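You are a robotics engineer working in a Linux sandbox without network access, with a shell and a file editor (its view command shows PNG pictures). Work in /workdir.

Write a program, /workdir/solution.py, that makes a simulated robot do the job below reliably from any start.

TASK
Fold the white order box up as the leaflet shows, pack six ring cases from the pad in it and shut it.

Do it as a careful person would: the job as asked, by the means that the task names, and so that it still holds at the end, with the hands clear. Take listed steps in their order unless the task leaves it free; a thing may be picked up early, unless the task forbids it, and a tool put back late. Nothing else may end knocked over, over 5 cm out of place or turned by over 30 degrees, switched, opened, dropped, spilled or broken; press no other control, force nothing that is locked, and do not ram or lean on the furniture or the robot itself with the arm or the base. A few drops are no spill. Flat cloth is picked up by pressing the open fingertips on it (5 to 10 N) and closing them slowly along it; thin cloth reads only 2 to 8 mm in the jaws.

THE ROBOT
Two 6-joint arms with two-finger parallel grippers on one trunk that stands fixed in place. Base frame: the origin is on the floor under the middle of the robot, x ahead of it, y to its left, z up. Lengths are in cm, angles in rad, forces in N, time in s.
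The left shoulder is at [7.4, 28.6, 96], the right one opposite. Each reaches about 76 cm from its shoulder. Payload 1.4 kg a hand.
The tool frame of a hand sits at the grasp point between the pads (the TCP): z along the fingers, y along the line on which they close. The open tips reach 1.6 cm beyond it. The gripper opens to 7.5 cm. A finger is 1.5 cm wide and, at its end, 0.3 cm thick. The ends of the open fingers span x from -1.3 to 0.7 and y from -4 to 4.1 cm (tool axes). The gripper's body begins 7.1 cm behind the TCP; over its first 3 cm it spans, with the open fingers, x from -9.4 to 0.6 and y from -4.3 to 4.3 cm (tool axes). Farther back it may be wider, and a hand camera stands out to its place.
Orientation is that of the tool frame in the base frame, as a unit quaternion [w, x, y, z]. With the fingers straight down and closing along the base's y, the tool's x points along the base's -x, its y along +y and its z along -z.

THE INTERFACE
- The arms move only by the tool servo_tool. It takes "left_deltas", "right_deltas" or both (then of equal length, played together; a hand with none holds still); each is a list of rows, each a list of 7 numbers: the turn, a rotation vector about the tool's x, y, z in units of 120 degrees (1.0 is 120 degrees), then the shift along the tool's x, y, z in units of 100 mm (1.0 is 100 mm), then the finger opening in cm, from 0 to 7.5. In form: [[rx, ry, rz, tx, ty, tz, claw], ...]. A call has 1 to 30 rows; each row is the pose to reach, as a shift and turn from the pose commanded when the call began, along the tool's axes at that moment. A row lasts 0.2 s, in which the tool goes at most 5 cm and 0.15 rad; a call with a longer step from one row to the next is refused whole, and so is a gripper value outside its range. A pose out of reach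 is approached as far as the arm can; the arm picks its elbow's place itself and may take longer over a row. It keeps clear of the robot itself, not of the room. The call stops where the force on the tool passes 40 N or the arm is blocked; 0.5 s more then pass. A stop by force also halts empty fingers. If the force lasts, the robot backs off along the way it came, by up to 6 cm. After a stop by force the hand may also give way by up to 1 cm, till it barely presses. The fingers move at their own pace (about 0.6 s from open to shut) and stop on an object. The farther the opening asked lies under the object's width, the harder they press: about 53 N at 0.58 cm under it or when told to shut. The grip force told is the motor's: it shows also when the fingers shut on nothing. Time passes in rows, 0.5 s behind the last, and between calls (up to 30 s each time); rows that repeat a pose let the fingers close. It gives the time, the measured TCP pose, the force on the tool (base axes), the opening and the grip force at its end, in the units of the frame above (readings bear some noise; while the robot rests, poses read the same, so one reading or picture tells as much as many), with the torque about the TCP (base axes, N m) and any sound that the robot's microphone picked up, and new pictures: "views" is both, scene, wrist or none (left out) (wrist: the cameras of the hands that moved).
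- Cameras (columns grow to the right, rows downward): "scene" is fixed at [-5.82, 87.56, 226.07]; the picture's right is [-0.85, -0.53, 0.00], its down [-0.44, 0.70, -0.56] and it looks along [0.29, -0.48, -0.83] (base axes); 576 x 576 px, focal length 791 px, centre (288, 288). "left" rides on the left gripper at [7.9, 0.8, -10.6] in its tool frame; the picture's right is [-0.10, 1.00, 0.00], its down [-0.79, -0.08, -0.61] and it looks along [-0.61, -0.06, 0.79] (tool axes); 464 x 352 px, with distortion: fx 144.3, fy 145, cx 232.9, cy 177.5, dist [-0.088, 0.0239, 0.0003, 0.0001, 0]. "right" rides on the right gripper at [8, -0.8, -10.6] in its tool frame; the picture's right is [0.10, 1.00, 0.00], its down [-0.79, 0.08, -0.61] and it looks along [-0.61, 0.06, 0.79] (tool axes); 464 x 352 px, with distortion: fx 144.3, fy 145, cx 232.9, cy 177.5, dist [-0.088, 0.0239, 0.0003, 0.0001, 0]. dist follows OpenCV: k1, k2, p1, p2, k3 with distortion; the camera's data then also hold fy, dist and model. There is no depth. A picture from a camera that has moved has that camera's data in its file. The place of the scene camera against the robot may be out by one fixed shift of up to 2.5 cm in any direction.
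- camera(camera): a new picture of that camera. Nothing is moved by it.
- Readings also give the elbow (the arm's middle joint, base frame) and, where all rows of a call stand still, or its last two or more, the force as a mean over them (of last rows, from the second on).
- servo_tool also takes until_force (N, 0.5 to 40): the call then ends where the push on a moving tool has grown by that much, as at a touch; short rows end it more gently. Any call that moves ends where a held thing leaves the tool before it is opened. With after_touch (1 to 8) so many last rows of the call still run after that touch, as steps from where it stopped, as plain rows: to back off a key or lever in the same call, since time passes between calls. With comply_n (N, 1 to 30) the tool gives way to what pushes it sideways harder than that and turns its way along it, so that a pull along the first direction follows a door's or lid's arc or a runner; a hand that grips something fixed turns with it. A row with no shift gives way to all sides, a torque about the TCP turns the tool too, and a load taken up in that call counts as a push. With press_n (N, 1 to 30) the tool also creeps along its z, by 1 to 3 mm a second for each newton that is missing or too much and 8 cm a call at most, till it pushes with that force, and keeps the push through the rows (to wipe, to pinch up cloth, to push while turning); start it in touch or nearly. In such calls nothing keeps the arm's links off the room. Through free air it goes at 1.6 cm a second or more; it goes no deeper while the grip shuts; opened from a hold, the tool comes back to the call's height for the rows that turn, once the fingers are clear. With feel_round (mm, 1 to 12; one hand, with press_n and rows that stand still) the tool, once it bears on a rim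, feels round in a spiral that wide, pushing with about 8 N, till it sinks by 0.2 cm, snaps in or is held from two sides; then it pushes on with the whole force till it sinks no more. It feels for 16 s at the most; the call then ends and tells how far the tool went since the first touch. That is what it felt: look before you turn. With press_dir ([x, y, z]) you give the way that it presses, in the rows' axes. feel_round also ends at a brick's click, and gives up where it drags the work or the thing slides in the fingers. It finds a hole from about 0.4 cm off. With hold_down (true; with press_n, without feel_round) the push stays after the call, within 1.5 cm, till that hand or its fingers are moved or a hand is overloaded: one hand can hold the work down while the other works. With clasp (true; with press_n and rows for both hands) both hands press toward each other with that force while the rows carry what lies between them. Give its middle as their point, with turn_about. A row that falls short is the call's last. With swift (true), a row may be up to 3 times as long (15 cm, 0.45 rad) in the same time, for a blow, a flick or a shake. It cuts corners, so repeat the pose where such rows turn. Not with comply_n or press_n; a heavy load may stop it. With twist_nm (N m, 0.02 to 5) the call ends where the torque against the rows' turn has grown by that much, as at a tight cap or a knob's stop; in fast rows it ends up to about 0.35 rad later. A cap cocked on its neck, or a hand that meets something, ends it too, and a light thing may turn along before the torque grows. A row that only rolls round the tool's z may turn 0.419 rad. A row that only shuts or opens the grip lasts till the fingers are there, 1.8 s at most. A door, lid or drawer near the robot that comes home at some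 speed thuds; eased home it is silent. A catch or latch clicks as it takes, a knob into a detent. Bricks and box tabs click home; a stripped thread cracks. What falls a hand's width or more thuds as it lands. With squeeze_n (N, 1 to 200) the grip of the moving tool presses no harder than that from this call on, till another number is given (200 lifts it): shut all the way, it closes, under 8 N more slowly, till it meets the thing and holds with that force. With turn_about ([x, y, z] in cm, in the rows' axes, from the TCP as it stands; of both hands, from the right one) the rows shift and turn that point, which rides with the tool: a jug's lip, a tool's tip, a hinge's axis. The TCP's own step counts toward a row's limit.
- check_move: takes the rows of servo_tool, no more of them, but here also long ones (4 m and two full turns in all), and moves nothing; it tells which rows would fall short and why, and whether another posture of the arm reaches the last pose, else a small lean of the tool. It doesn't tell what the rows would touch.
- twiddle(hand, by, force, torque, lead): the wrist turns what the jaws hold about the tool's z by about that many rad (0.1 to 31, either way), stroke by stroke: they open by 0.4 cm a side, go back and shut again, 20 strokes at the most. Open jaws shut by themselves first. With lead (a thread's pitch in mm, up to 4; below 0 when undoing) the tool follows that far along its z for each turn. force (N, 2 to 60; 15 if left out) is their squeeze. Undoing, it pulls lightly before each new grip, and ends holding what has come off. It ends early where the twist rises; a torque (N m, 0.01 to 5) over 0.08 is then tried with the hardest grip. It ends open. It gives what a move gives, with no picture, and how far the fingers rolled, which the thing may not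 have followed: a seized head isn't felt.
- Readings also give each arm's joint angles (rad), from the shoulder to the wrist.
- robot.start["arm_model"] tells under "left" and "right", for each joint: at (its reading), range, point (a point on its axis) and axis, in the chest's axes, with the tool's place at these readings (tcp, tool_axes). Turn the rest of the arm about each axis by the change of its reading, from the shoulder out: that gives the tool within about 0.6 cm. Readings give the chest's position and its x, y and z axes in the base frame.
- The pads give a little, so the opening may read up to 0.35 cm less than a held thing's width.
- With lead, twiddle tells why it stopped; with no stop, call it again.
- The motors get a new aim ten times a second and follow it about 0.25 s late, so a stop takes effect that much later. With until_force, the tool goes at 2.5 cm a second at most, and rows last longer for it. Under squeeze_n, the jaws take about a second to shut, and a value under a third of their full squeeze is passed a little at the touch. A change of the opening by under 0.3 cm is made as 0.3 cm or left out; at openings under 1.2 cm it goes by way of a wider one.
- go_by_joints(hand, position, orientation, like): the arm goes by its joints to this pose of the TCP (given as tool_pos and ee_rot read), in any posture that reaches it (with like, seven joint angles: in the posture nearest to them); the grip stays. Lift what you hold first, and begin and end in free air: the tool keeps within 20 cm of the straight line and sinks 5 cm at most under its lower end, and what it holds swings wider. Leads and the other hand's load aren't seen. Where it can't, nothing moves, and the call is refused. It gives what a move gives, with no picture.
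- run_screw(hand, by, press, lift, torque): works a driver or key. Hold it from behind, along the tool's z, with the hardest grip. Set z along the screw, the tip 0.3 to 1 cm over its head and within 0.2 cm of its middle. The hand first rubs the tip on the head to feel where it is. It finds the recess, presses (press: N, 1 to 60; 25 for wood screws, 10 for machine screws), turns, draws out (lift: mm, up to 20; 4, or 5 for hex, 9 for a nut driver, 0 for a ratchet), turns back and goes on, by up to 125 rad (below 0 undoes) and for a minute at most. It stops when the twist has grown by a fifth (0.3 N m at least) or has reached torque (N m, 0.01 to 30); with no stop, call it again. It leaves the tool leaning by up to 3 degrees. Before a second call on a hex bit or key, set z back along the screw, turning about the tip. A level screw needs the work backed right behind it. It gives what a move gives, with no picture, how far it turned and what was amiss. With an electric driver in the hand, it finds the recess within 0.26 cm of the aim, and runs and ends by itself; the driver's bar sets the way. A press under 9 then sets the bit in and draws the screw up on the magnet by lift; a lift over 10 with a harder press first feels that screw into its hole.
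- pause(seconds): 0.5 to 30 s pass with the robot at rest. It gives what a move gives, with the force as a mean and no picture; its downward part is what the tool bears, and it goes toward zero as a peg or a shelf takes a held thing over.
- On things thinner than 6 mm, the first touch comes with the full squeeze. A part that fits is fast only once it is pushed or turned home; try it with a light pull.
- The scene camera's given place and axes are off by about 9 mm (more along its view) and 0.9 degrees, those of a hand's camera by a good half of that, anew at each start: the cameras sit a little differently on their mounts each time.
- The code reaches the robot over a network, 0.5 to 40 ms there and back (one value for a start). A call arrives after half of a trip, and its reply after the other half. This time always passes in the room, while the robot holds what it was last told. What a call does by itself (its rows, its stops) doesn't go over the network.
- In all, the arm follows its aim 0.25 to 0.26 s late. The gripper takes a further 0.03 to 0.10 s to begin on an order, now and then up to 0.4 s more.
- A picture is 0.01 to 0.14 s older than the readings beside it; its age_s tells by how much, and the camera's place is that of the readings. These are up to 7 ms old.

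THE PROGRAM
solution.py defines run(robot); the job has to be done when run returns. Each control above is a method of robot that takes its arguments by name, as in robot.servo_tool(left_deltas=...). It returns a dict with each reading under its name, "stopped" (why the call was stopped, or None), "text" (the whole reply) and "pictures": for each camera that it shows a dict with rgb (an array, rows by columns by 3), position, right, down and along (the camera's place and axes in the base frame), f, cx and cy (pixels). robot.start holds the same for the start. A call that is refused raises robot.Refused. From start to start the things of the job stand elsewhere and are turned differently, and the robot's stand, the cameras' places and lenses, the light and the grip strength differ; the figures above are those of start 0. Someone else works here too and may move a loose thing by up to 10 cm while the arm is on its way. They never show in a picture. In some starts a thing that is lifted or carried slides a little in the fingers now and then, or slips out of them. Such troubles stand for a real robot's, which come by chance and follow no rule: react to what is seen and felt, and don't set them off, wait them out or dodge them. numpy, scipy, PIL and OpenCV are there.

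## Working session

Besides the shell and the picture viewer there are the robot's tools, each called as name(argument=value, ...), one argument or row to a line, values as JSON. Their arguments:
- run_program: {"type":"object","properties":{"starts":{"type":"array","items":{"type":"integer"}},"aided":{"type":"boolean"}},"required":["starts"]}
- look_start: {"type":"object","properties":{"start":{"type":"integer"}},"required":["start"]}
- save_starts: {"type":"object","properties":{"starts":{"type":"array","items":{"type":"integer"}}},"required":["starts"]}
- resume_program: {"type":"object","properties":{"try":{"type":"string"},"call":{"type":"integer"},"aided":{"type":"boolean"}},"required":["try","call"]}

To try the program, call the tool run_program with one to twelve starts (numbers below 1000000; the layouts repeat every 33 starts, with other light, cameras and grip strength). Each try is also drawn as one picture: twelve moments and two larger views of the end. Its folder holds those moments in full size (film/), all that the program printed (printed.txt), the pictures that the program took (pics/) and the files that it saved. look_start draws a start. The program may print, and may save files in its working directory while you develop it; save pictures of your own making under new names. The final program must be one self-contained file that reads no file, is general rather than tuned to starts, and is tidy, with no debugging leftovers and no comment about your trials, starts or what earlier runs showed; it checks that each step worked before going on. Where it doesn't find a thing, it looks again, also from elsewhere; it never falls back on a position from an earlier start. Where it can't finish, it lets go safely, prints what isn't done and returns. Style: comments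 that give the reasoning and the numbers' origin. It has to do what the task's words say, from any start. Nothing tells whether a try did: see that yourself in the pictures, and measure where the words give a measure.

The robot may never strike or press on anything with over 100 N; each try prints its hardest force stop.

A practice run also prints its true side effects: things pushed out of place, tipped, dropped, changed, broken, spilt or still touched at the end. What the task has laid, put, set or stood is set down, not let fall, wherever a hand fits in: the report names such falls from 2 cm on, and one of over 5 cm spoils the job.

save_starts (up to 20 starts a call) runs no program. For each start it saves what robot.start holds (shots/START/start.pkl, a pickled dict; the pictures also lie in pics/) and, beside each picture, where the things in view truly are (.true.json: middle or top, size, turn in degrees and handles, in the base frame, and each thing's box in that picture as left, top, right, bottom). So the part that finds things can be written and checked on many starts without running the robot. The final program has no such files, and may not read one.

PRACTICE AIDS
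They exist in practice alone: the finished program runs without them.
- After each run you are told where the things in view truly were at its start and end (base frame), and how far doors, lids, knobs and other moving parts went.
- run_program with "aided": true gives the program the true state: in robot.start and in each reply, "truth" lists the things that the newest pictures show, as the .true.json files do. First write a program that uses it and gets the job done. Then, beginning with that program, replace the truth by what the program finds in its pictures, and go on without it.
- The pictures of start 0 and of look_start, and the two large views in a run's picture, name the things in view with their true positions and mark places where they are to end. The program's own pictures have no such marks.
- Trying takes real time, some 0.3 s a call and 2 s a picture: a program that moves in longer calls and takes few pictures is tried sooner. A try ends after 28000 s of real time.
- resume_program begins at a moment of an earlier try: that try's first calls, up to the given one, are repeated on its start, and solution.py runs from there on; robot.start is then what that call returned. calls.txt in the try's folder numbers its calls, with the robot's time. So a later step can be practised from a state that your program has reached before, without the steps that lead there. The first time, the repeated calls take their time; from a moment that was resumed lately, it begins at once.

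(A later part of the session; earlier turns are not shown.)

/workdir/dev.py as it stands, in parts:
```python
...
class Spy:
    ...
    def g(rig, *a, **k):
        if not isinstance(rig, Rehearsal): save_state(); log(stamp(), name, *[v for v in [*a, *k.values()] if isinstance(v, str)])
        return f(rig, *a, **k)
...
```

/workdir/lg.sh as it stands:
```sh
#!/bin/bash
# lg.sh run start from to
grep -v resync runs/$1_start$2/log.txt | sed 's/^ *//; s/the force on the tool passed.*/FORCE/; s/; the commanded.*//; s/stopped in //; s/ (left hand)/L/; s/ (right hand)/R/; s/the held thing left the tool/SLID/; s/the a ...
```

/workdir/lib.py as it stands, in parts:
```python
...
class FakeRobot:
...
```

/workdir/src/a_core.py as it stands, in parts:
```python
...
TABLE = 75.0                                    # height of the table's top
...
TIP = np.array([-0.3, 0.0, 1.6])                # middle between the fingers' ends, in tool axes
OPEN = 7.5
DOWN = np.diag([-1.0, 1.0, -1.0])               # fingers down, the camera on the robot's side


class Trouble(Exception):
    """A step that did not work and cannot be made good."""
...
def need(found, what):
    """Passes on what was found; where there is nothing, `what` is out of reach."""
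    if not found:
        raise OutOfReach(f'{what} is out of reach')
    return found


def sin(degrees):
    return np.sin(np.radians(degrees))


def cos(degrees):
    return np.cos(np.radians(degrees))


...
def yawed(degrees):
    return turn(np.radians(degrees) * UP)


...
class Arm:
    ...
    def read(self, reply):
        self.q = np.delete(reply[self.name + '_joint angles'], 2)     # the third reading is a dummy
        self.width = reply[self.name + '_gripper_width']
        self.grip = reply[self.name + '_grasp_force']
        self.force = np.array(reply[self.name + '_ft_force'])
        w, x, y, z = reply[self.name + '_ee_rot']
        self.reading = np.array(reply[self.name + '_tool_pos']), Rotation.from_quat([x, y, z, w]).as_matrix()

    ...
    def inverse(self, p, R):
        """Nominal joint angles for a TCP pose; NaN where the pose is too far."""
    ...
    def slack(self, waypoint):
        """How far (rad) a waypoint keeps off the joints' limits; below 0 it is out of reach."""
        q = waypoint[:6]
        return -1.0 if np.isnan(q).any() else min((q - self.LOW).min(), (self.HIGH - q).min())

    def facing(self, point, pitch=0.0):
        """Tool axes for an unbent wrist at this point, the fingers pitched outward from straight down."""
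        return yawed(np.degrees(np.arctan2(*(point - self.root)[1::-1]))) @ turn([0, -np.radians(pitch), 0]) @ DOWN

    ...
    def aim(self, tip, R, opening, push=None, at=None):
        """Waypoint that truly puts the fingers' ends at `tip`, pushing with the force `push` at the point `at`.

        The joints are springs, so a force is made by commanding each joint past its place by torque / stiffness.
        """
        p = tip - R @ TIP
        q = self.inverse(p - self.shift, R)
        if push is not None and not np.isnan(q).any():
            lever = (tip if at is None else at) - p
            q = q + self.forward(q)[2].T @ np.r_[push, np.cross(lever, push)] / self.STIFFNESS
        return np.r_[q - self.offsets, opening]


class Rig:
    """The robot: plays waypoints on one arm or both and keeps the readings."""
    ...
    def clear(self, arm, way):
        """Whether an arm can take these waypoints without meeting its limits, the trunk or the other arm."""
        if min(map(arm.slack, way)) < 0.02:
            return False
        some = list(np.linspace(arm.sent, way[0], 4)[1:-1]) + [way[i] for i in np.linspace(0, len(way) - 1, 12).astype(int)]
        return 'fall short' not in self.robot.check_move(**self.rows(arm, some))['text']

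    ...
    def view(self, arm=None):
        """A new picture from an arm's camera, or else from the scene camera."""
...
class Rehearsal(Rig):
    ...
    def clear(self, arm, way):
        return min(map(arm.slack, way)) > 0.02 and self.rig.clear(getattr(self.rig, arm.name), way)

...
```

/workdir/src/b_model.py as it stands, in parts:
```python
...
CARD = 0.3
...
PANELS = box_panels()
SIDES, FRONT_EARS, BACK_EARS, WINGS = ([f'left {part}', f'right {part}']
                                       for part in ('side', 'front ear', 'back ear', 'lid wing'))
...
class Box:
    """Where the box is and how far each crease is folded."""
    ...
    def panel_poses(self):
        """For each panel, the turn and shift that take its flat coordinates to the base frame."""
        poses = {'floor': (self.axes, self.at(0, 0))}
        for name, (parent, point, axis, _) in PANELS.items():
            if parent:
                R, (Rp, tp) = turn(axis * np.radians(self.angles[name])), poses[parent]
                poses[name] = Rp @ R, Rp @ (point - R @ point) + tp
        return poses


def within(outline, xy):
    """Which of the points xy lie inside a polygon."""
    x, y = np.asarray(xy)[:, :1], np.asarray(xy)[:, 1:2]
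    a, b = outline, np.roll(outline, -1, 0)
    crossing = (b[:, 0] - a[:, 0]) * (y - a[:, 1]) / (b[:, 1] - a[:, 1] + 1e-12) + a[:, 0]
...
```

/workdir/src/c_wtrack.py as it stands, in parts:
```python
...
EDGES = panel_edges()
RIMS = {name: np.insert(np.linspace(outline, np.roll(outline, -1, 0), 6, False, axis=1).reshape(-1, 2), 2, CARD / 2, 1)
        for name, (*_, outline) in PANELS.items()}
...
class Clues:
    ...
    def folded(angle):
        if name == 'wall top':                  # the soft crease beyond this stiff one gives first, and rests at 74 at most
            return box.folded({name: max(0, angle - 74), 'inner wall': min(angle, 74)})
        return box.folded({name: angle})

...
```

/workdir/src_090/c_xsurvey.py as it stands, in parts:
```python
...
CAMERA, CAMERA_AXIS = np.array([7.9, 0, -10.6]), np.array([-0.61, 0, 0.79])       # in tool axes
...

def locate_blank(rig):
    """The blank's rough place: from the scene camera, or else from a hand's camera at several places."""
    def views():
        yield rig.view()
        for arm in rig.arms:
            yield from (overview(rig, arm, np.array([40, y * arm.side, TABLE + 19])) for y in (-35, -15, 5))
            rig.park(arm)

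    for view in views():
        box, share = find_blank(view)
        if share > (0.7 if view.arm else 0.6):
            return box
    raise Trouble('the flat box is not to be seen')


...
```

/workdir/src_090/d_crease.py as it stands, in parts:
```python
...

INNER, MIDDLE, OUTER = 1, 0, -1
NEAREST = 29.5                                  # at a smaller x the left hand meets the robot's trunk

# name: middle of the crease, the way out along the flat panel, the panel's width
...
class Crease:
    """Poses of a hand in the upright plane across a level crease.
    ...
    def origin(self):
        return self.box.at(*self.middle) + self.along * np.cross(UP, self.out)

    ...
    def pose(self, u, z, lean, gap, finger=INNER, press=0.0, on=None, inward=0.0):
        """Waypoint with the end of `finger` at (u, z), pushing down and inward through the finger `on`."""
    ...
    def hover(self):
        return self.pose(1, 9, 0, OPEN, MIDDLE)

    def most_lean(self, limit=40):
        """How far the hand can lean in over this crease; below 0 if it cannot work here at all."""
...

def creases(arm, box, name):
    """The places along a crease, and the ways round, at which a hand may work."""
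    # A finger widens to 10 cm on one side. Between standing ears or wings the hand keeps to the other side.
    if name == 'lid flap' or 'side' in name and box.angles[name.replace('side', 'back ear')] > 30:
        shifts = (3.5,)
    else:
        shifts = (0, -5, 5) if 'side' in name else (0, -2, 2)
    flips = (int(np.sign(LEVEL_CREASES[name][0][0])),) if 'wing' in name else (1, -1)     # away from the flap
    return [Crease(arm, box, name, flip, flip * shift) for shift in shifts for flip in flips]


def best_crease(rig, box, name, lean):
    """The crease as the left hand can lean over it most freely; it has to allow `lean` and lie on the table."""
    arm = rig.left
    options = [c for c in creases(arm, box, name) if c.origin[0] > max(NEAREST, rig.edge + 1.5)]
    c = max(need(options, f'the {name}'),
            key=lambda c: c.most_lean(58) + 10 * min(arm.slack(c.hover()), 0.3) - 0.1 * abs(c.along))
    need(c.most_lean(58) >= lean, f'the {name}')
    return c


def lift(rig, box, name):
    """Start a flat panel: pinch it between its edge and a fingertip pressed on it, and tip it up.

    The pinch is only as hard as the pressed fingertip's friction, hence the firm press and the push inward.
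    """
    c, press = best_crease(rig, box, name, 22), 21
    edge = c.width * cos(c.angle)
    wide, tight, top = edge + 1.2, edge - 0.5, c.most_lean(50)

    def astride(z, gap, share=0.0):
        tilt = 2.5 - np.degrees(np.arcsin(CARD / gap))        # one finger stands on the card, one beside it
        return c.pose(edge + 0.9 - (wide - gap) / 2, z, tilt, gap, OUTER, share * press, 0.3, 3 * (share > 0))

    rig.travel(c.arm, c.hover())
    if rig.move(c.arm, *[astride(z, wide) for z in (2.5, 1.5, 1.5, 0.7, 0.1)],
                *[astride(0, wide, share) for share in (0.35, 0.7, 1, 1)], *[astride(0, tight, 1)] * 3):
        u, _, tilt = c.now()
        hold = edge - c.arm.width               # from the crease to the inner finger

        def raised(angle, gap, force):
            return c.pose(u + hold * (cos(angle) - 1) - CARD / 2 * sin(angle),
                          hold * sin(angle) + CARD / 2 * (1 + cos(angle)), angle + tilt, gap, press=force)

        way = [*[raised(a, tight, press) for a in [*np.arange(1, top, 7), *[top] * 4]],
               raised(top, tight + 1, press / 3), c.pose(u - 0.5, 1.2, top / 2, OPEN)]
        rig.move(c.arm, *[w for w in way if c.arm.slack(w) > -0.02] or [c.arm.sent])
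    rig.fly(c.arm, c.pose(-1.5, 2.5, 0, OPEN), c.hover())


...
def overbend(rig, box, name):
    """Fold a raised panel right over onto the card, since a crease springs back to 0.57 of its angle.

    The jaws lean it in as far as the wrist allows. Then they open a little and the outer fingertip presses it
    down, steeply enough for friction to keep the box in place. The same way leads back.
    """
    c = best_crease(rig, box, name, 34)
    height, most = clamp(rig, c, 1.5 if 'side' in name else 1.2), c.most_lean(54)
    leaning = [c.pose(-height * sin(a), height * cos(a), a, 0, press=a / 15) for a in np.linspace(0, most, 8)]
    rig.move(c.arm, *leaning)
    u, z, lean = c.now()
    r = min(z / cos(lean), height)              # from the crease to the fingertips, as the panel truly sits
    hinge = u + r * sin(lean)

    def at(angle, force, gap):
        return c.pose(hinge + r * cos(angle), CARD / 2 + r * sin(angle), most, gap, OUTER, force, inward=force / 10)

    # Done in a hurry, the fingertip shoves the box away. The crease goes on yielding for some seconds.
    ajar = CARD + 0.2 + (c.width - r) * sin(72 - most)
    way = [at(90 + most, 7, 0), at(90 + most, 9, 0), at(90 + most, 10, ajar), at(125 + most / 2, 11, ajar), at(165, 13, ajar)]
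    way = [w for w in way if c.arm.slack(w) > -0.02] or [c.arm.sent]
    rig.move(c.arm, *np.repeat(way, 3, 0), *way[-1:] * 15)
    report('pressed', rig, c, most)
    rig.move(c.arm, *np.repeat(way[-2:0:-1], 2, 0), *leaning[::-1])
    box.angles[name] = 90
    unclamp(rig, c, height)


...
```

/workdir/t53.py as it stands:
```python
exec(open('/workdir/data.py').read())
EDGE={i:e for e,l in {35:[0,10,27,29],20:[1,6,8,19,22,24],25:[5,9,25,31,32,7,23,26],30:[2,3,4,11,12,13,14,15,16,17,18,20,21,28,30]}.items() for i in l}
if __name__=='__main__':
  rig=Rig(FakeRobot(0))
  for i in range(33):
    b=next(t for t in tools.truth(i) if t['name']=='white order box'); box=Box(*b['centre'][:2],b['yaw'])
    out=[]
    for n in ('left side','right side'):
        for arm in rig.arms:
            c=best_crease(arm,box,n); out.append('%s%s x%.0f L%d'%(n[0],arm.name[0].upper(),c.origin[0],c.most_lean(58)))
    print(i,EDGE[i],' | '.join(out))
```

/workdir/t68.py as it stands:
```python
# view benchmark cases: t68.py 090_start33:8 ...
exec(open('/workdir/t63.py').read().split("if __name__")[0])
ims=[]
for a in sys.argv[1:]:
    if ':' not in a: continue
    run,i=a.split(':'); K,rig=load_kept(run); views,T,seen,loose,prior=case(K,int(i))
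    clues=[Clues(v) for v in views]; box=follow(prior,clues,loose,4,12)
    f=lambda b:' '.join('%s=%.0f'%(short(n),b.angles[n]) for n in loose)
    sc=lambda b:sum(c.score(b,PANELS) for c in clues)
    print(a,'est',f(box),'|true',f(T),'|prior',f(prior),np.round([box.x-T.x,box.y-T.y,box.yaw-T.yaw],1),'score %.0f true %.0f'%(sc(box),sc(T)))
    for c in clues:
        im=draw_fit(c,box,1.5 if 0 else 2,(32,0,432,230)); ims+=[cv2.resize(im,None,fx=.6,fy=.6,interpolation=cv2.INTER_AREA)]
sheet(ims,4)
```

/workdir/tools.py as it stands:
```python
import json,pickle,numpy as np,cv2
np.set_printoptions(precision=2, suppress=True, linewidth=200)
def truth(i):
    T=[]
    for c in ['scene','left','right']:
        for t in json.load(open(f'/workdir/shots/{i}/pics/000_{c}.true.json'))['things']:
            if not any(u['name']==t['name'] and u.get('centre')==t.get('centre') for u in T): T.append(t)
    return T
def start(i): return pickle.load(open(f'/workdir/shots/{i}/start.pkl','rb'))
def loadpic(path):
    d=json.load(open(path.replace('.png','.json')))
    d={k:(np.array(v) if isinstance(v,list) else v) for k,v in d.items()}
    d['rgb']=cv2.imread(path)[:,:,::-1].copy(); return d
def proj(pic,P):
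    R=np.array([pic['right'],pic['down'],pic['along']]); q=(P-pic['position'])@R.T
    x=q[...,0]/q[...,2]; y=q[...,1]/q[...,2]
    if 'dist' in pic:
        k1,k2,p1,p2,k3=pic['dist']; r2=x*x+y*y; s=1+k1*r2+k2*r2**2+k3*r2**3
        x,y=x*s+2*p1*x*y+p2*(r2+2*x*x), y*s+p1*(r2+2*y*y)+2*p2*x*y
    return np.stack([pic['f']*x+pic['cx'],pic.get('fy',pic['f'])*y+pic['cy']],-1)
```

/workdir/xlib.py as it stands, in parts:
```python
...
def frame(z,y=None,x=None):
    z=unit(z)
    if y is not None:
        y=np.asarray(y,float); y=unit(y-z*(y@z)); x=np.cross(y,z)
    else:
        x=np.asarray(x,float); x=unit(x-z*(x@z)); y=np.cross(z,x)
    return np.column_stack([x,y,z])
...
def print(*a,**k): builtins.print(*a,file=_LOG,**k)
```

```bash
cd /workdir; python3 t68.py 087_start46:22 087_start33:22 087_start56:16 090_start41:42 090_start39:30 090_start44:38 | cut -c1-200
```

```text
087_start46:22 est wt=1 iw=17 ls=68 lfe=0 lbe=102 rs=21 rfe=3 rbe=-6 |true wt=-0 iw=17 ls=66 lfe=-0 lbe=101 rs=71 rfe=-5 rbe=93 |prior wt=-0 iw=13 ls=74 lfe=-10 lbe=106 rs=0 rfe=-7 rbe=89 [-0.2  0.2 -
087_start33:22 est wt=2 iw=13 ls=71 lfe=2 lbe=-1 rs=10 rfe=6 rbe=-4 |true wt=-1 iw=18 ls=66 lfe=-0 lbe=-0 rs=80 rfe=-4 rbe=-4 |prior wt=-1 iw=14 ls=75 lfe=-10 lbe=5 rs=0 rfe=-6 rbe=-8 [-0.3  0.  -0.5]
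087_start56:16 est wt=0 iw=17 ls=77 lfe=2 lbe=-2 rs=7 rfe=5 rbe=-4 |true wt=-0 iw=18 ls=74 lfe=-1 lbe=-1 rs=80 rfe=-4 rbe=-4 |prior wt=-0 iw=45 ls=85 lfe=-3 lbe=2 rs=78 rfe=-13 rbe=-9 [-0.3  0.1 -0.7]
090_start41:42 est lf=55 lbe=88 llw=8 rbe=86 rlw=-3 |true lf=52 lbe=94 llw=22 rbe=86 rlw=1 |prior lf=57 lbe=82 llw=14 rbe=86 rlw=-1 [-1.   0.6  0. ] score 1242 true 981
090_start39:30 est lf=42 lbe=97 llw=12 rbe=89 rlw=2 |true lf=42 lbe=95 llw=0 rbe=88 rlw=1 |prior lf=41 lbe=93 llw=15 rbe=83 rlw=9 [-0.1  0.4 -0.2] score 1230 true 1115
090_start44:38 est bw=-3 l=3 lf=54 lbe=96 rbe=96 |true bw=0 l=-0 lf=52 lbe=94 rbe=92 |prior bw=86 l=3 lf=61 lbe=87 rbe=97 [0.8 0.4 0.5] score 940 true 826
```

View /workdir/tmp/a.png

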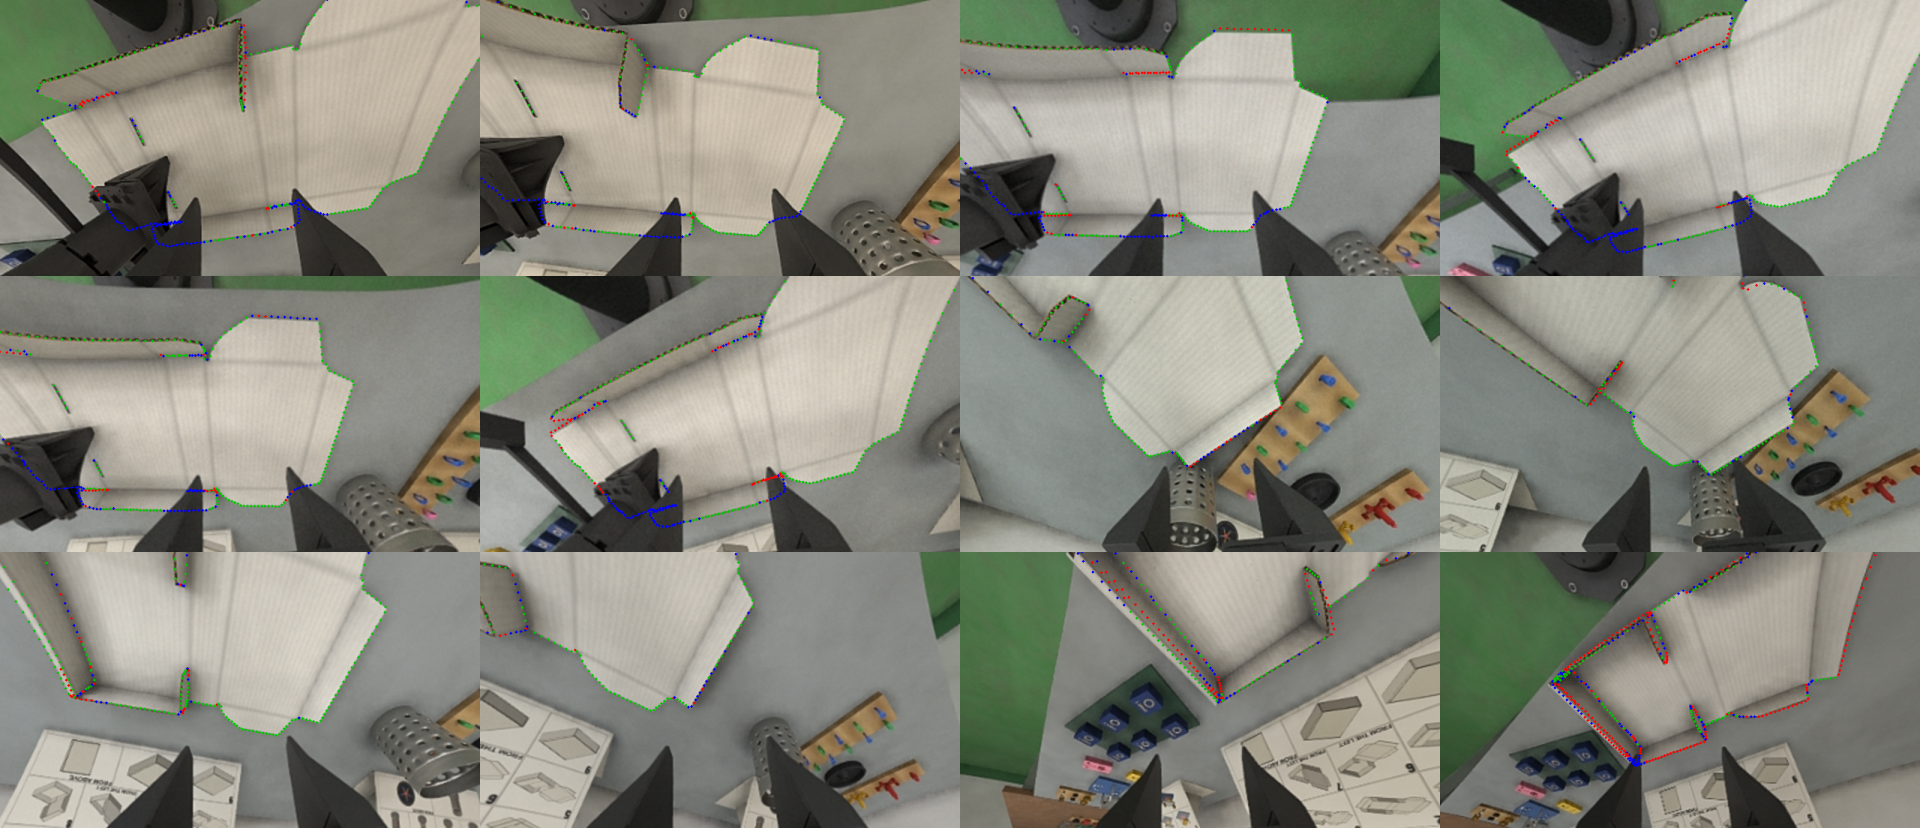

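```bash
cd /workdir; for s in 44 39 52 56; do echo "== $s"; ./lg.sh 090 $s 1 300 150 | grep -A60 -m1 "raise_front" | awk '/FRONT DONE/{exit} {print}' | sed 's/ err [-0-9. ]* / /; s/ lbe=[-0-9?()]* rbe=[-0-9?()]*//' | head -16; done; cat mock2.py | head -70
```

```text
== 44
#232/369s raise_front
#248/395s see 0.49/564 at 43.1 14.0 -7 ls=86 rs=87 lfe=88 rfe=89 fw=50(46) iw=17(20)
#248/395s lock_front
STOP row 23R: SLID
STOP row 2R: SLID
#259/416s press_tabs
SOUND #265/422s heard: click, click
#276/435s see 0.53/458 at 42.9 13.8 -7 ls=90 rs=90 lfe=90 rfe=90 fw=90 iw=90(99)
== 39
#285/464s raise_front
#301/490s BAD 0.46/516 at 41.5 26.8 1 ls=81 rs=86 lfe=95 rfe=85 fw=47 iw=22
#301/490s BAD 0.45/514 at 41.5 26.8 1 ls=83 rs=86 lfe=95 rfe=85 fw=49(46) iw=18
#307/498s see 0.50/510 at 41.5 26.8 1 ls=82 rs=86 lfe=96 rfe=85 fw=47? iw=21
#307/498s lock_front
#314/515s press_tabs
STOP row 5R: SLID
#331/537s BAD 0.41/425 at 41.3 27.2 -0 ls=85 rs=86 lfe=94(88) rfe=94(86) fw=56(52) iw=99(73) !wt=0(30)
#331/537s BAD 0.40/423 at 41.3 27.3 -0 ls=84 rs=87 lfe=96(88) rfe=94(86) fw=56(52) iw=100(73) !wt=0(30)
#337/544s see 0.51/437 at 40.9 27.3 -0 ls=84 rs=87 lfe=94(88) rfe=11(86) fw=56? iw=100(73) !wt=0(30)
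#340/550s fold_ear right front ear
#353/572s BAD 0.43/426 at 41.5 27.8 3 ls=83 rs=86 lfe=94(88) rfe=88 fw=56(52) iw=99(73) !wt=0(29)
#353/572s BAD 0.42/427 at 41.6 27.8 3 ls=82 rs=87 lfe=94(88) rfe=87 fw=55(52) iw=99(73) !wt=0(29)
#359/579s see 0.49/418 at 41.5 27.7 2 ls=83 rs=86 lfe=94(88) rfe=85 fw=56(52) iw=99(73) !wt=0(29)
#359/579s lock_front
#366/596s press_tabs
== 52
#238/347s raise_front
#254/372s BAD 0.47/560 at 41.1 20.9 -0 ls=85 rs=85 lfe=87 rfe=86 fw=48 iw=18
#254/372s BAD 0.47/562 at 41.1 20.9 -0 ls=85 rs=85 lfe=87 rfe=86 fw=47 iw=19
#260/379s see 0.58/539 at 41.1 20.7 -1 ls=85 rs=85 lfe=87 rfe=87 fw=48? iw=18
#260/379s lock_front
#267/396s press_tabs
#281/414s see 0.50/457 at 40.4 15.7 7 ls=90(86) rs=90(85) lfe=90(87) rfe=90(86) fw=90(50) iw=90(32)
== 56
#258/417s raise_front
#274/442s see 0.51/511 at 40.4 13.5 -0 ls=83 rs=86 lfe=92 rfe=89 fw=46 iw=22
#274/442s lock_front
#281/459s press_tabs
STOP row 9R: SLID
STOP row 2R: SLID
#299/482s BAD 0.40/404 at 40.3 13.7 -1 ls=83 rs=87 lfe=115(88) rfe=91(88) fw=104(52) iw=71 !wt=0(37)
#299/482s BAD 0.40/406 at 40.5 13.5 -0 ls=90(83) rs=90(86) lfe=90 rfe=90 fw=90(52) iw=90(72)
#305/490s BAD 0.37/396 at 41.8 13.7 -0 ls=74(83) rs=87 lfe=99(88) rfe=5? fw=97(52) iw=82(72) !wt=0(37)
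#305/490s BAD 0.38/387 at 41.5 13.5 -1 ls=78(83) rs=86 lfe=97(88) rfe=6? fw=74(52) iw=98(72) !wt=0(37)
#311/497s BAD 0.40/389 at 40.2 13.6 -1 ls=84 rs=86 lfe=106(88) rfe=5(88) fw=98(52) iw=75 !wt=0(37)
#311/497s BAD 0.39/392 at 40.2 13.6 -1 ls=85 rs=86 lfe=105(88) rfe=5(88) fw=101(52) iw=70(72) !wt=0(37)
#317/505s BAD 0.43/329 at 40.4 13.9 -1 ls=83 rs=87 lfe=97? rfe=22(88) fw=76? iw=97(72) !wt=0(37)
#317/505s BAD 0.44/339 at 40.4 13.9 -1 ls=82 rs=88 lfe=97? rfe=8(88) fw=73? iw=98(72) !wt=0(37)
"""logic test: python3 mock2.py STARTS ; ideal mechanics, no vision"""
import sys, time, numpy as np
from mock import S, Robot, tools
from t53 import EDGE
import io
def patch(i,R):
    T=tools.truth(i); b=next(t for t in T if t['name']=='white order box')
    cases=[(np.array(t['centre']),t['yaw']) for t in T if t['name']=='ring case']; inside=[]
    (cx,cy),(w,h),a=S.cv2.minAreaRect(np.array([c[0][:2] for c in cases],np.float32))
    pad=S.cv2.boxPoints(((cx,cy),(25,15.6) if w>h else (15.6,25),a))
    def survey(rig): rig.edge=EDGE[i]-1.5; return S.Box(*b['centre'][:2],(b['yaw']+90)%360-90)
    S.TRUE['box']=S.Box(0,0,0); S.survey=survey; S.find_pad=lambda *a: pad; S.keep=lambda *a: None; S.report=lambda *a: None; S.save_state=lambda: None
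    S.Job.fit=lambda self,*a: True; S.Rig.view=lambda *a: None
    S.Job.cases_in=lambda self,view: (inside,list(cases))
    S.holds_case=lambda arm: True
    def after(name,f):
        orig=ORIG.setdefault(name,getattr(S,name))
        def g(rig,*a,**k):
            r=orig(rig,*a,**k)
            if not isinstance(rig,S.Rehearsal): f(rig,*a,**k)
            return r
        g.__name__=name; setattr(S,name,g)
    after('lift',lambda rig,box,name: box.angles.update({name:max(box.angles[name],0.6*(S.best_crease(rig,box,name,22).most_lean(50)-10))}))
    after('roll_onto',lambda rig,box,name: box.angles.update({name:22}))
    after('fold_ear',lambda rig,box,name: box.angles.update({S.PANELS[name][0]:62} if not box.angles['wall top'] else {}))
    def lock(rig,box): box.angles.update(S.LOCKED)
    after('lock_front',lock)
    after('pick_case',lambda rig,c,*a: cases.remove(next(k for k in cases if k[0] is c)) if False else cases.pop([k[0] is c for k in cases].index(True)))
    after('set_case',lambda rig,c,*a: inside.append((c,0)))
    def shut(rig,box): box.angles.update({'back wall':90,'lid':90})
    after('shut_lid',shut)
ORIG={}
for i in map(int,sys.argv[1:]):
    R=Robot(i); patch(i,R); S._LOG=io.StringIO(); t=time.time(); S.run(R)
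    text=S._LOG.getvalue(); open('/workdir/tmp/mock/%d.txt'%i,'w').write(text)
    places=[l.split('->')[1].strip() for l in text.split('\n') if l.startswith('place')]
    print(i,'e',EDGE[i],'cpu %.0f t %.0f checks %d'%(time.time()-t,R.r['t'],R.checks),'cannot',text.count('cannot'),'|'.join(' '.join('%.0f'%float(v) for v in p.split()) for p in places),flush=True)
```

```bash
cd /workdir; python3 - <<'E'
import tools,numpy as np
from t53 import EDGE
names={}
for i in range(33):
    for t in tools.truth(i):
        c=t.get('centre') or t.get('top')
        if c and not t['name'].startswith(('white order box','ring case')): names.setdefault(t['name'],[]).append((c[0]-EDGE[i],c[1],*(t.get('size') or [0,0,0]),i))
for n,v in names.items():
    v=np.array(v); print(n[:28],len(v),'x-edge',v[:,0].min().round(),v[:,0].max().round(),'y',v[:,1].min().round(),v[:,1].max().round(),'size',np.median(v[:,2:5],0).round(1))
B=[next(t for t in tools.truth(i) if t['name']=='white order box') for i in range(33)]
F={int(v[-1]):v[1] for v in names['tree flask']}
print([(i,round(B[i]['centre'][1]),round(F[i])) for i in F])
E
```

```text
pink mould half 21 x-edge 12.0 12.0 y -50.0 -30.0 size [4.8 7.3 1.6]
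pad 14 x-edge 13.0 27.0 y -29.0 -6.0 size [15.6 25.   0.6]
mould clamp 3 x-edge 20.0 20.0 y -55.0 -45.0 size [14.  11.   7.6]
spacer 6 x-edge 12.0 12.0 y -70.0 -60.0 size [2. 2. 1.]
thumb nut 4 x-edge 17.0 17.0 y -70.0 -60.0 size [3.  3.  1.6]
fittings board 2 x-edge 12.0 12.0 y -72.0 -62.0 size [12.  13.   1.2]
yellow mould half 2 x-edge 26.0 26.0 y -40.0 -40.0 size [4.8 7.3 1.6]
locating pin 13 x-edge 8.0 8.0 y -74.0 -58.0 size [0.8 0.8 2. ]
brass core 1 x-edge 8.0 8.0 y -76.0 -76.0 size [1.8 1.8 2. ]Traceback (most recent call last):
  File "<stdin>", line 11, in <module>
KeyError: 'tree flask'
```

```bash
cd /workdir; python3 - <<'E'
import tools,numpy as np
from t53 import EDGE
out=[]
for i in range(33):
    T=tools.truth(i); g=lambda n:[t for t in T if t['name']==n]
    b=g('white order box')[0]; p=g('pink mould half'); c=np.mean([t['centre'] for t in g('ring case')],0)
    out.append('%d:e%d b(%.0f,%.0f,%.0f) c(%.0f,%.0f) f%s'%(i,EDGE[i],*b['centre'][:2],b['yaw'],c[0],c[1],round(p[0]['centre'][1]+107) if p else '?'))
print('; '.join(out))
E
grep -i -h "flask" runs/09*/printed.txt | head -3
```

```text
0:e35 b(52,15,22) c(57,-26) f62; 1:e20 b(44,18,-11) c(34,-15) f72; 2:e30 b(49,21,40) c(46,-17) f62; 3:e30 b(54,19,19) c(51,-18) f67; 4:e30 b(48,14,18) c(48,-20) f67; 5:e25 b(42,21,7) c(51,-14) f67; 6:e20 b(44,23,-12) c(44,-6) f77; 7:e25 b(42,16,-8) c(48,-19) f?; 8:e20 b(38,6,-14) c(39,-29) f?; 9:e25 b(41,10,-13) c(38,-25) f62; 10:e35 b(49,23,36) c(48,-14) f?; 11:e30 b(47,12,11) c(43,-24) f?; 12:e30 b(51,8,10) c(53,-24) f62; 13:e30 b(49,8,1) c(52,-28) f?; 14:e30 b(48,34,-14) c(50,-6) f72; 15:e30 b(47,27,7) c(51,-10) f?; 16:e30 b(44,14,-15) c(44,-19) f67; 17:e30 b(51,14,-172) c(52,-34) f57; 18:e30 b(47,17,26) c(50,-23) f62; 19:e20 b(39,28,-16) c(41,-16) f67; 20:e30 b(44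,18,-12) c(58,-14) f67; 21:e30 b(45,12,25) c(54,-24) f?; 22:e20 b(37,18,-1) c(40,-17) f67; 23:e25 b(43,5,20) c(52,-26) f?; 24:e20 b(33,20,18) c(46,-15) f?; 25:e25 b(41,8,13) c(46,-22) f62; 26:e25 b(45,13,-13) c(51,-17) f?; 27:e35 b(49,23,-17) c(54,-16) f?; 28:e30 b(48,6,22) c(54,-24) f67; 29:e35 b(50,25,16) c(54,-8) f?; 30:e30 b(47,16,19) c(51,-25) f62; 31:e25 b(41,15,35) c(44,-16) f72; 32:e25 b(40,22,18) c(40,-6) f77
```

View /workdir/runs/090_start41/film.png

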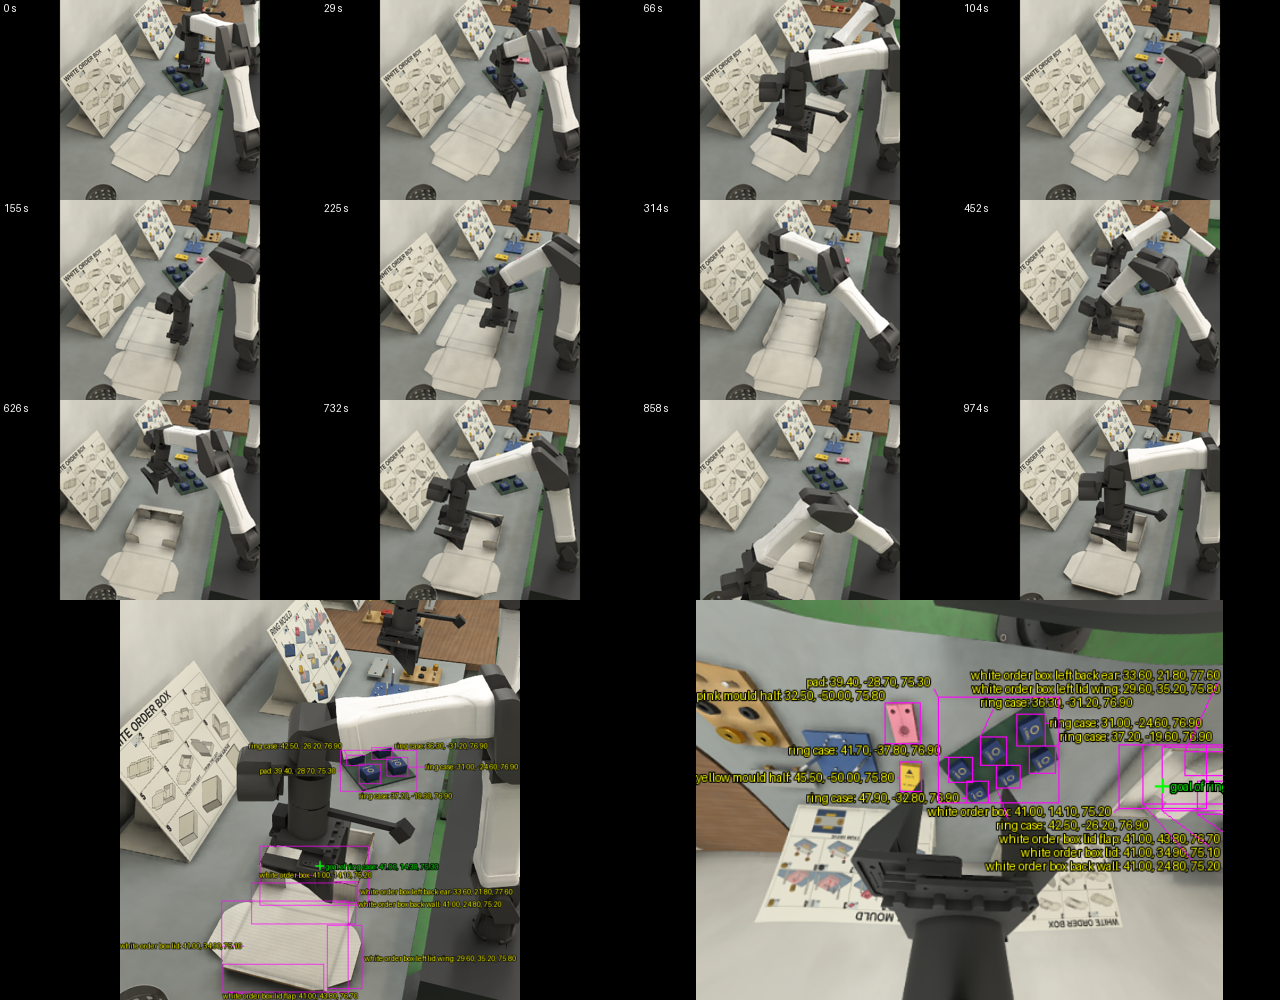

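```bash
cd /workdir
python3 - <<'E'
s=open('src/a_core.py').read()
s=s.replace("""OPEN = 7.5
""","""OPEN = 7.5
# Corners of the fingers' broad ends, the gripper's body and the camera, from TIP.
BULK = np.array([[x, side * y, z] for side in (1, -1) for x, y, z in
                 ((-9.2, 2.5, -5.7), (-9.1, 4.3, -8.7), (0.9, 4.3, -8.7), (9.7, 2, -10.7))])
""")
s=s.replace("""        q = self.inverse(p - self.shift, R)
        if push""","""        q = self.inverse(p - self.shift, R) if tip[2] + (BULK @ R[2]).min() > TABLE + 0.5 else np.full(6, np.nan)
        if push""")
s=s.replace("""        The joints are springs, so a force is made by commanding each joint past its place by torque / stiffness.
""","""        The joints are springs, so a force is made by commanding each joint past its place by torque / stiffness.
        Its angles are NaN where the pose is too far, or where the hand would lie on the table.
""")
open('src/a_core.py','w').write(s)

s=open('src/c_xsurvey.py').read()
s=s.replace('''def locate_blank(rig):''','''def in_sight(arm, waypoint, points):
    """Which points the hand's camera would have in its picture, above the fingers or beside them."""
    tip, R = arm.tip(waypoint)
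    local = (points - tip) @ R + TIP - CAMERA
    right, down = np.array([local[:, 1], local @ np.cross(CAMERA_AXIS, [0, 1, 0])]) / np.maximum(local @ CAMERA_AXIS, 1e-3)
    return (abs(right) < 1.45) & (down > -1.2) & (down < np.clip(0.9 * abs(right) - 0.45, -0.17, 0.4))


def outlooks(rig, arm, box, names):
    """Pairs of waypoints that show these panels, raised or flat, and the floor. The best pair comes first.

    From one place two angles of a crease can look the same, so the two lie apart, most of all across the box.
    """
    points = np.concatenate([box.rim(names), box.folded(dict.fromkeys(names, 0)).rim(names), box.rim(['floor'])])
    middle = np.r_[(points.min(0) + points.max(0))[:2] / 2, TABLE]
    tips = [middle + shift for shift in product(range(-12, 13, 4), (-7, 0, 7), (13, 16.5, 20))]
    options = [(tip, arm.aim(tip, arm.facing(tip, pitch) @ yawed(roll), OPEN)) for tip in tips if tip[0] > NEAREST
               for pitch in (-15, 0, 15, 30) for roll in (-30, 0, 30)]
    tips, poses = map(np.array, zip(*need([(tip, w) for tip, w in options if arm.slack(w) > 0.1], 'a place to look from')))
    seen = np.array([in_sight(arm, w, points) for w in poses], np.float32)
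    alone = seen.mean(1) - 0.004 * np.linalg.norm(tips - middle, axis=1) - 0.05 * abs(poses[:, 5])
    baseline = np.minimum(abs((tips[:, None] - tips) @ box.axes) / 8, 1) @ [0.6, 0.3, 0]
    merit = alone[:, None] + alone + seen @ seen.T / len(points) * (baseline - 0.75)
    while merit.max() > 0:
        pair = list(np.unravel_index(merit.argmax(), merit.shape))
        blocked = [i for i in pair if not rig.clear(arm, [poses[i]])]
        for i in blocked or pair:
            used = np.linalg.norm(tips - tips[i], axis=1) < (1 if blocked else 4.5)
            merit[used] = merit[:, used] = 0
        if not blocked:
            yield sorted(poses[pair], key=lambda w: abs(w - arm.sent).sum())


def locate_blank(rig):''')
open('src/c_xsurvey.py','w').write(s)

s=open('src/b_model.py').read()
s=s.replace('''        return poses

''','''        return poses

    def rim(self, names=PANELS):
        """Points round these panels, in the base frame."""
        return np.concatenate([RIMS[name] @ R.T + t for name, (R, t) in self.panel_poses().items() if name in names])

''')
s=s.replace("""SIDES, FRONT_EARS, BACK_EARS""","""RIMS = {name: np.insert(np.linspace(outline, np.roll(outline, -1, 0), 8, False, axis=1).reshape(-1, 2), 2, CARD / 2, 1)
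        for name, (*_, outline) in PANELS.items()}
SIDES, FRONT_EARS, BACK_EARS""",1)
open('src/b_model.py','w').write(s)
s=open('src/c_wtrack.py').read()
i=s.index('RIMS = {'); j=s.index('PATCH =')
s=s[:i]+s[j:]
open('src/c_wtrack.py','w').write(s)

s=open('src/d_crease.py').read()
s=s.replace("""NEAREST = 29.5                                  # at a smaller x the left hand meets the robot's trunk
""","")
s=s.replace('''def creases(arm, box, name):
    """The places along a crease, and the ways round, at which a hand may work."""''','''def creases(arm, box, name, slants=(0,)):
    """The places along a crease, and the ways round, at which a hand may work."""''')
s=s.replace("""    return [Crease(arm, box, name, flip, flip * shift) for shift in shifts for flip in flips]
""","""    return [Crease(arm, box, name, flip, flip * shift, slant) for slant in slants for shift in shifts for flip in flips]
""")
i=s.index('def best_crease'); j=s.index('def lift')
s=s[:i]+'''def best_crease(rig, box, name, lean, slants=(0,)):
    """The crease as the left hand can lean over it most freely; it has to allow `lean` and lie on the table."""
    arm = rig.left
    options = [(c.most_lean(56), c) for c in creases(arm, box, name, slants) if c.origin[0] > max(NEAREST, rig.edge + 1.5)]
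    options.sort(key=lambda o: 0.1 * abs(o[1].along) + 0.2 * abs(o[1].slant) - o[0] - 10 * min(arm.slack(o[1].hover()), 0.3))
    return need(next((c for most, c in options[:3] if most >= lean and
                      rig.clear(arm, [c.hover(), c.pose(-3.5 * sin(most), 3.5 * cos(most), most, 0)])), None), f'the {name}')


'''+s[j:]
s=s.replace("""    c = best_crease(rig, box, name, 34)
""","""    c = best_crease(rig, box, name, LEAN, (0, 12, -12, 22, -22))
""")
s=s.replace("INNER, MIDDLE, OUTER = 1, 0, -1\n","INNER, MIDDLE, OUTER = 1, 0, -1\nLEAN = 48\n")
open('src/d_crease.py','w').write(s)
s=open('src/a_core.py').read()
s=s.replace("""DOWN = np.diag""","""NEAREST = 29.5                                  # at a smaller x a hand meets the robot's trunk
DOWN = np.diag""")
open('src/a_core.py','w').write(s)
E
cat > t71.py <<'E'
exec(open('/workdir/lib.py').read())
rig=Rig(FakeRobot(0)); arm=rig.left
for name in ('left side','left lid wing'):
  print(name)
  for x in (41,43,45,47):
    row=[]
    for y,yaw in product((8,14,26),(-16,0,16)):
        b=Box(x,y,yaw); o=[(c.most_lean(56),c.slant,c.along) for c in creases(arm,b,name,(0,12,-12,22,-22))]
        m=max(o,key=lambda t:t[0]-0.2*abs(t[1])); row.append('%d/%d@%d'%(max(t[0] for t in o if t[1]==0),m[0],m[1]))
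    print(x,row)
E
python3 t71.py
```

```text
left side
41 ['38/42@-12', '40/54@-22', '46/54@12', '42/42@0', '46/54@-22', '48/54@12', '48/48@0', '48/48@0', '52/52@0']
43 ['36/42@-22', '36/50@-22', '42/56@22', '38/44@-22', '42/50@-22', '44/54@22', '44/50@-22', '44/44@0', '48/54@-22']
45 ['32/38@-22', '34/46@-22', '38/52@22', '36/36@0', '40/46@-22', '40/50@22', '40/44@-12', '40/40@0', '44/48@-12']
47 ['30/30@0', '34/42@-22', '34/48@22', '32/32@0', '36/42@-22', '36/48@22', '38/38@0', '36/36@0', '40/48@-22']
left lid wing
41 ['38/44@-22', '46/46@0', '56/56@0', '40/48@-22', '46/46@0', '56/56@0', '-1/-1@0', '-1/52@-22', '50/54@-12']
43 ['34/38@-12', '42/42@0', '54/54@0', '36/44@-22', '42/46@-12', '54/54@0', '-1/-1@0', '-1/50@-22', '48/48@0']
45 ['32/32@0', '40/40@0', '50/50@0', '32/40@-22', '40/40@0', '50/50@0', '-1/-1@0', '38/46@-22', '44/44@0']
47 ['28/34@-22', '36/36@0', '48/48@0', '30/34@-12', '36/36@0', '46/46@0', '-1/-1@0', '34/42@-22', '40/40@0']
```

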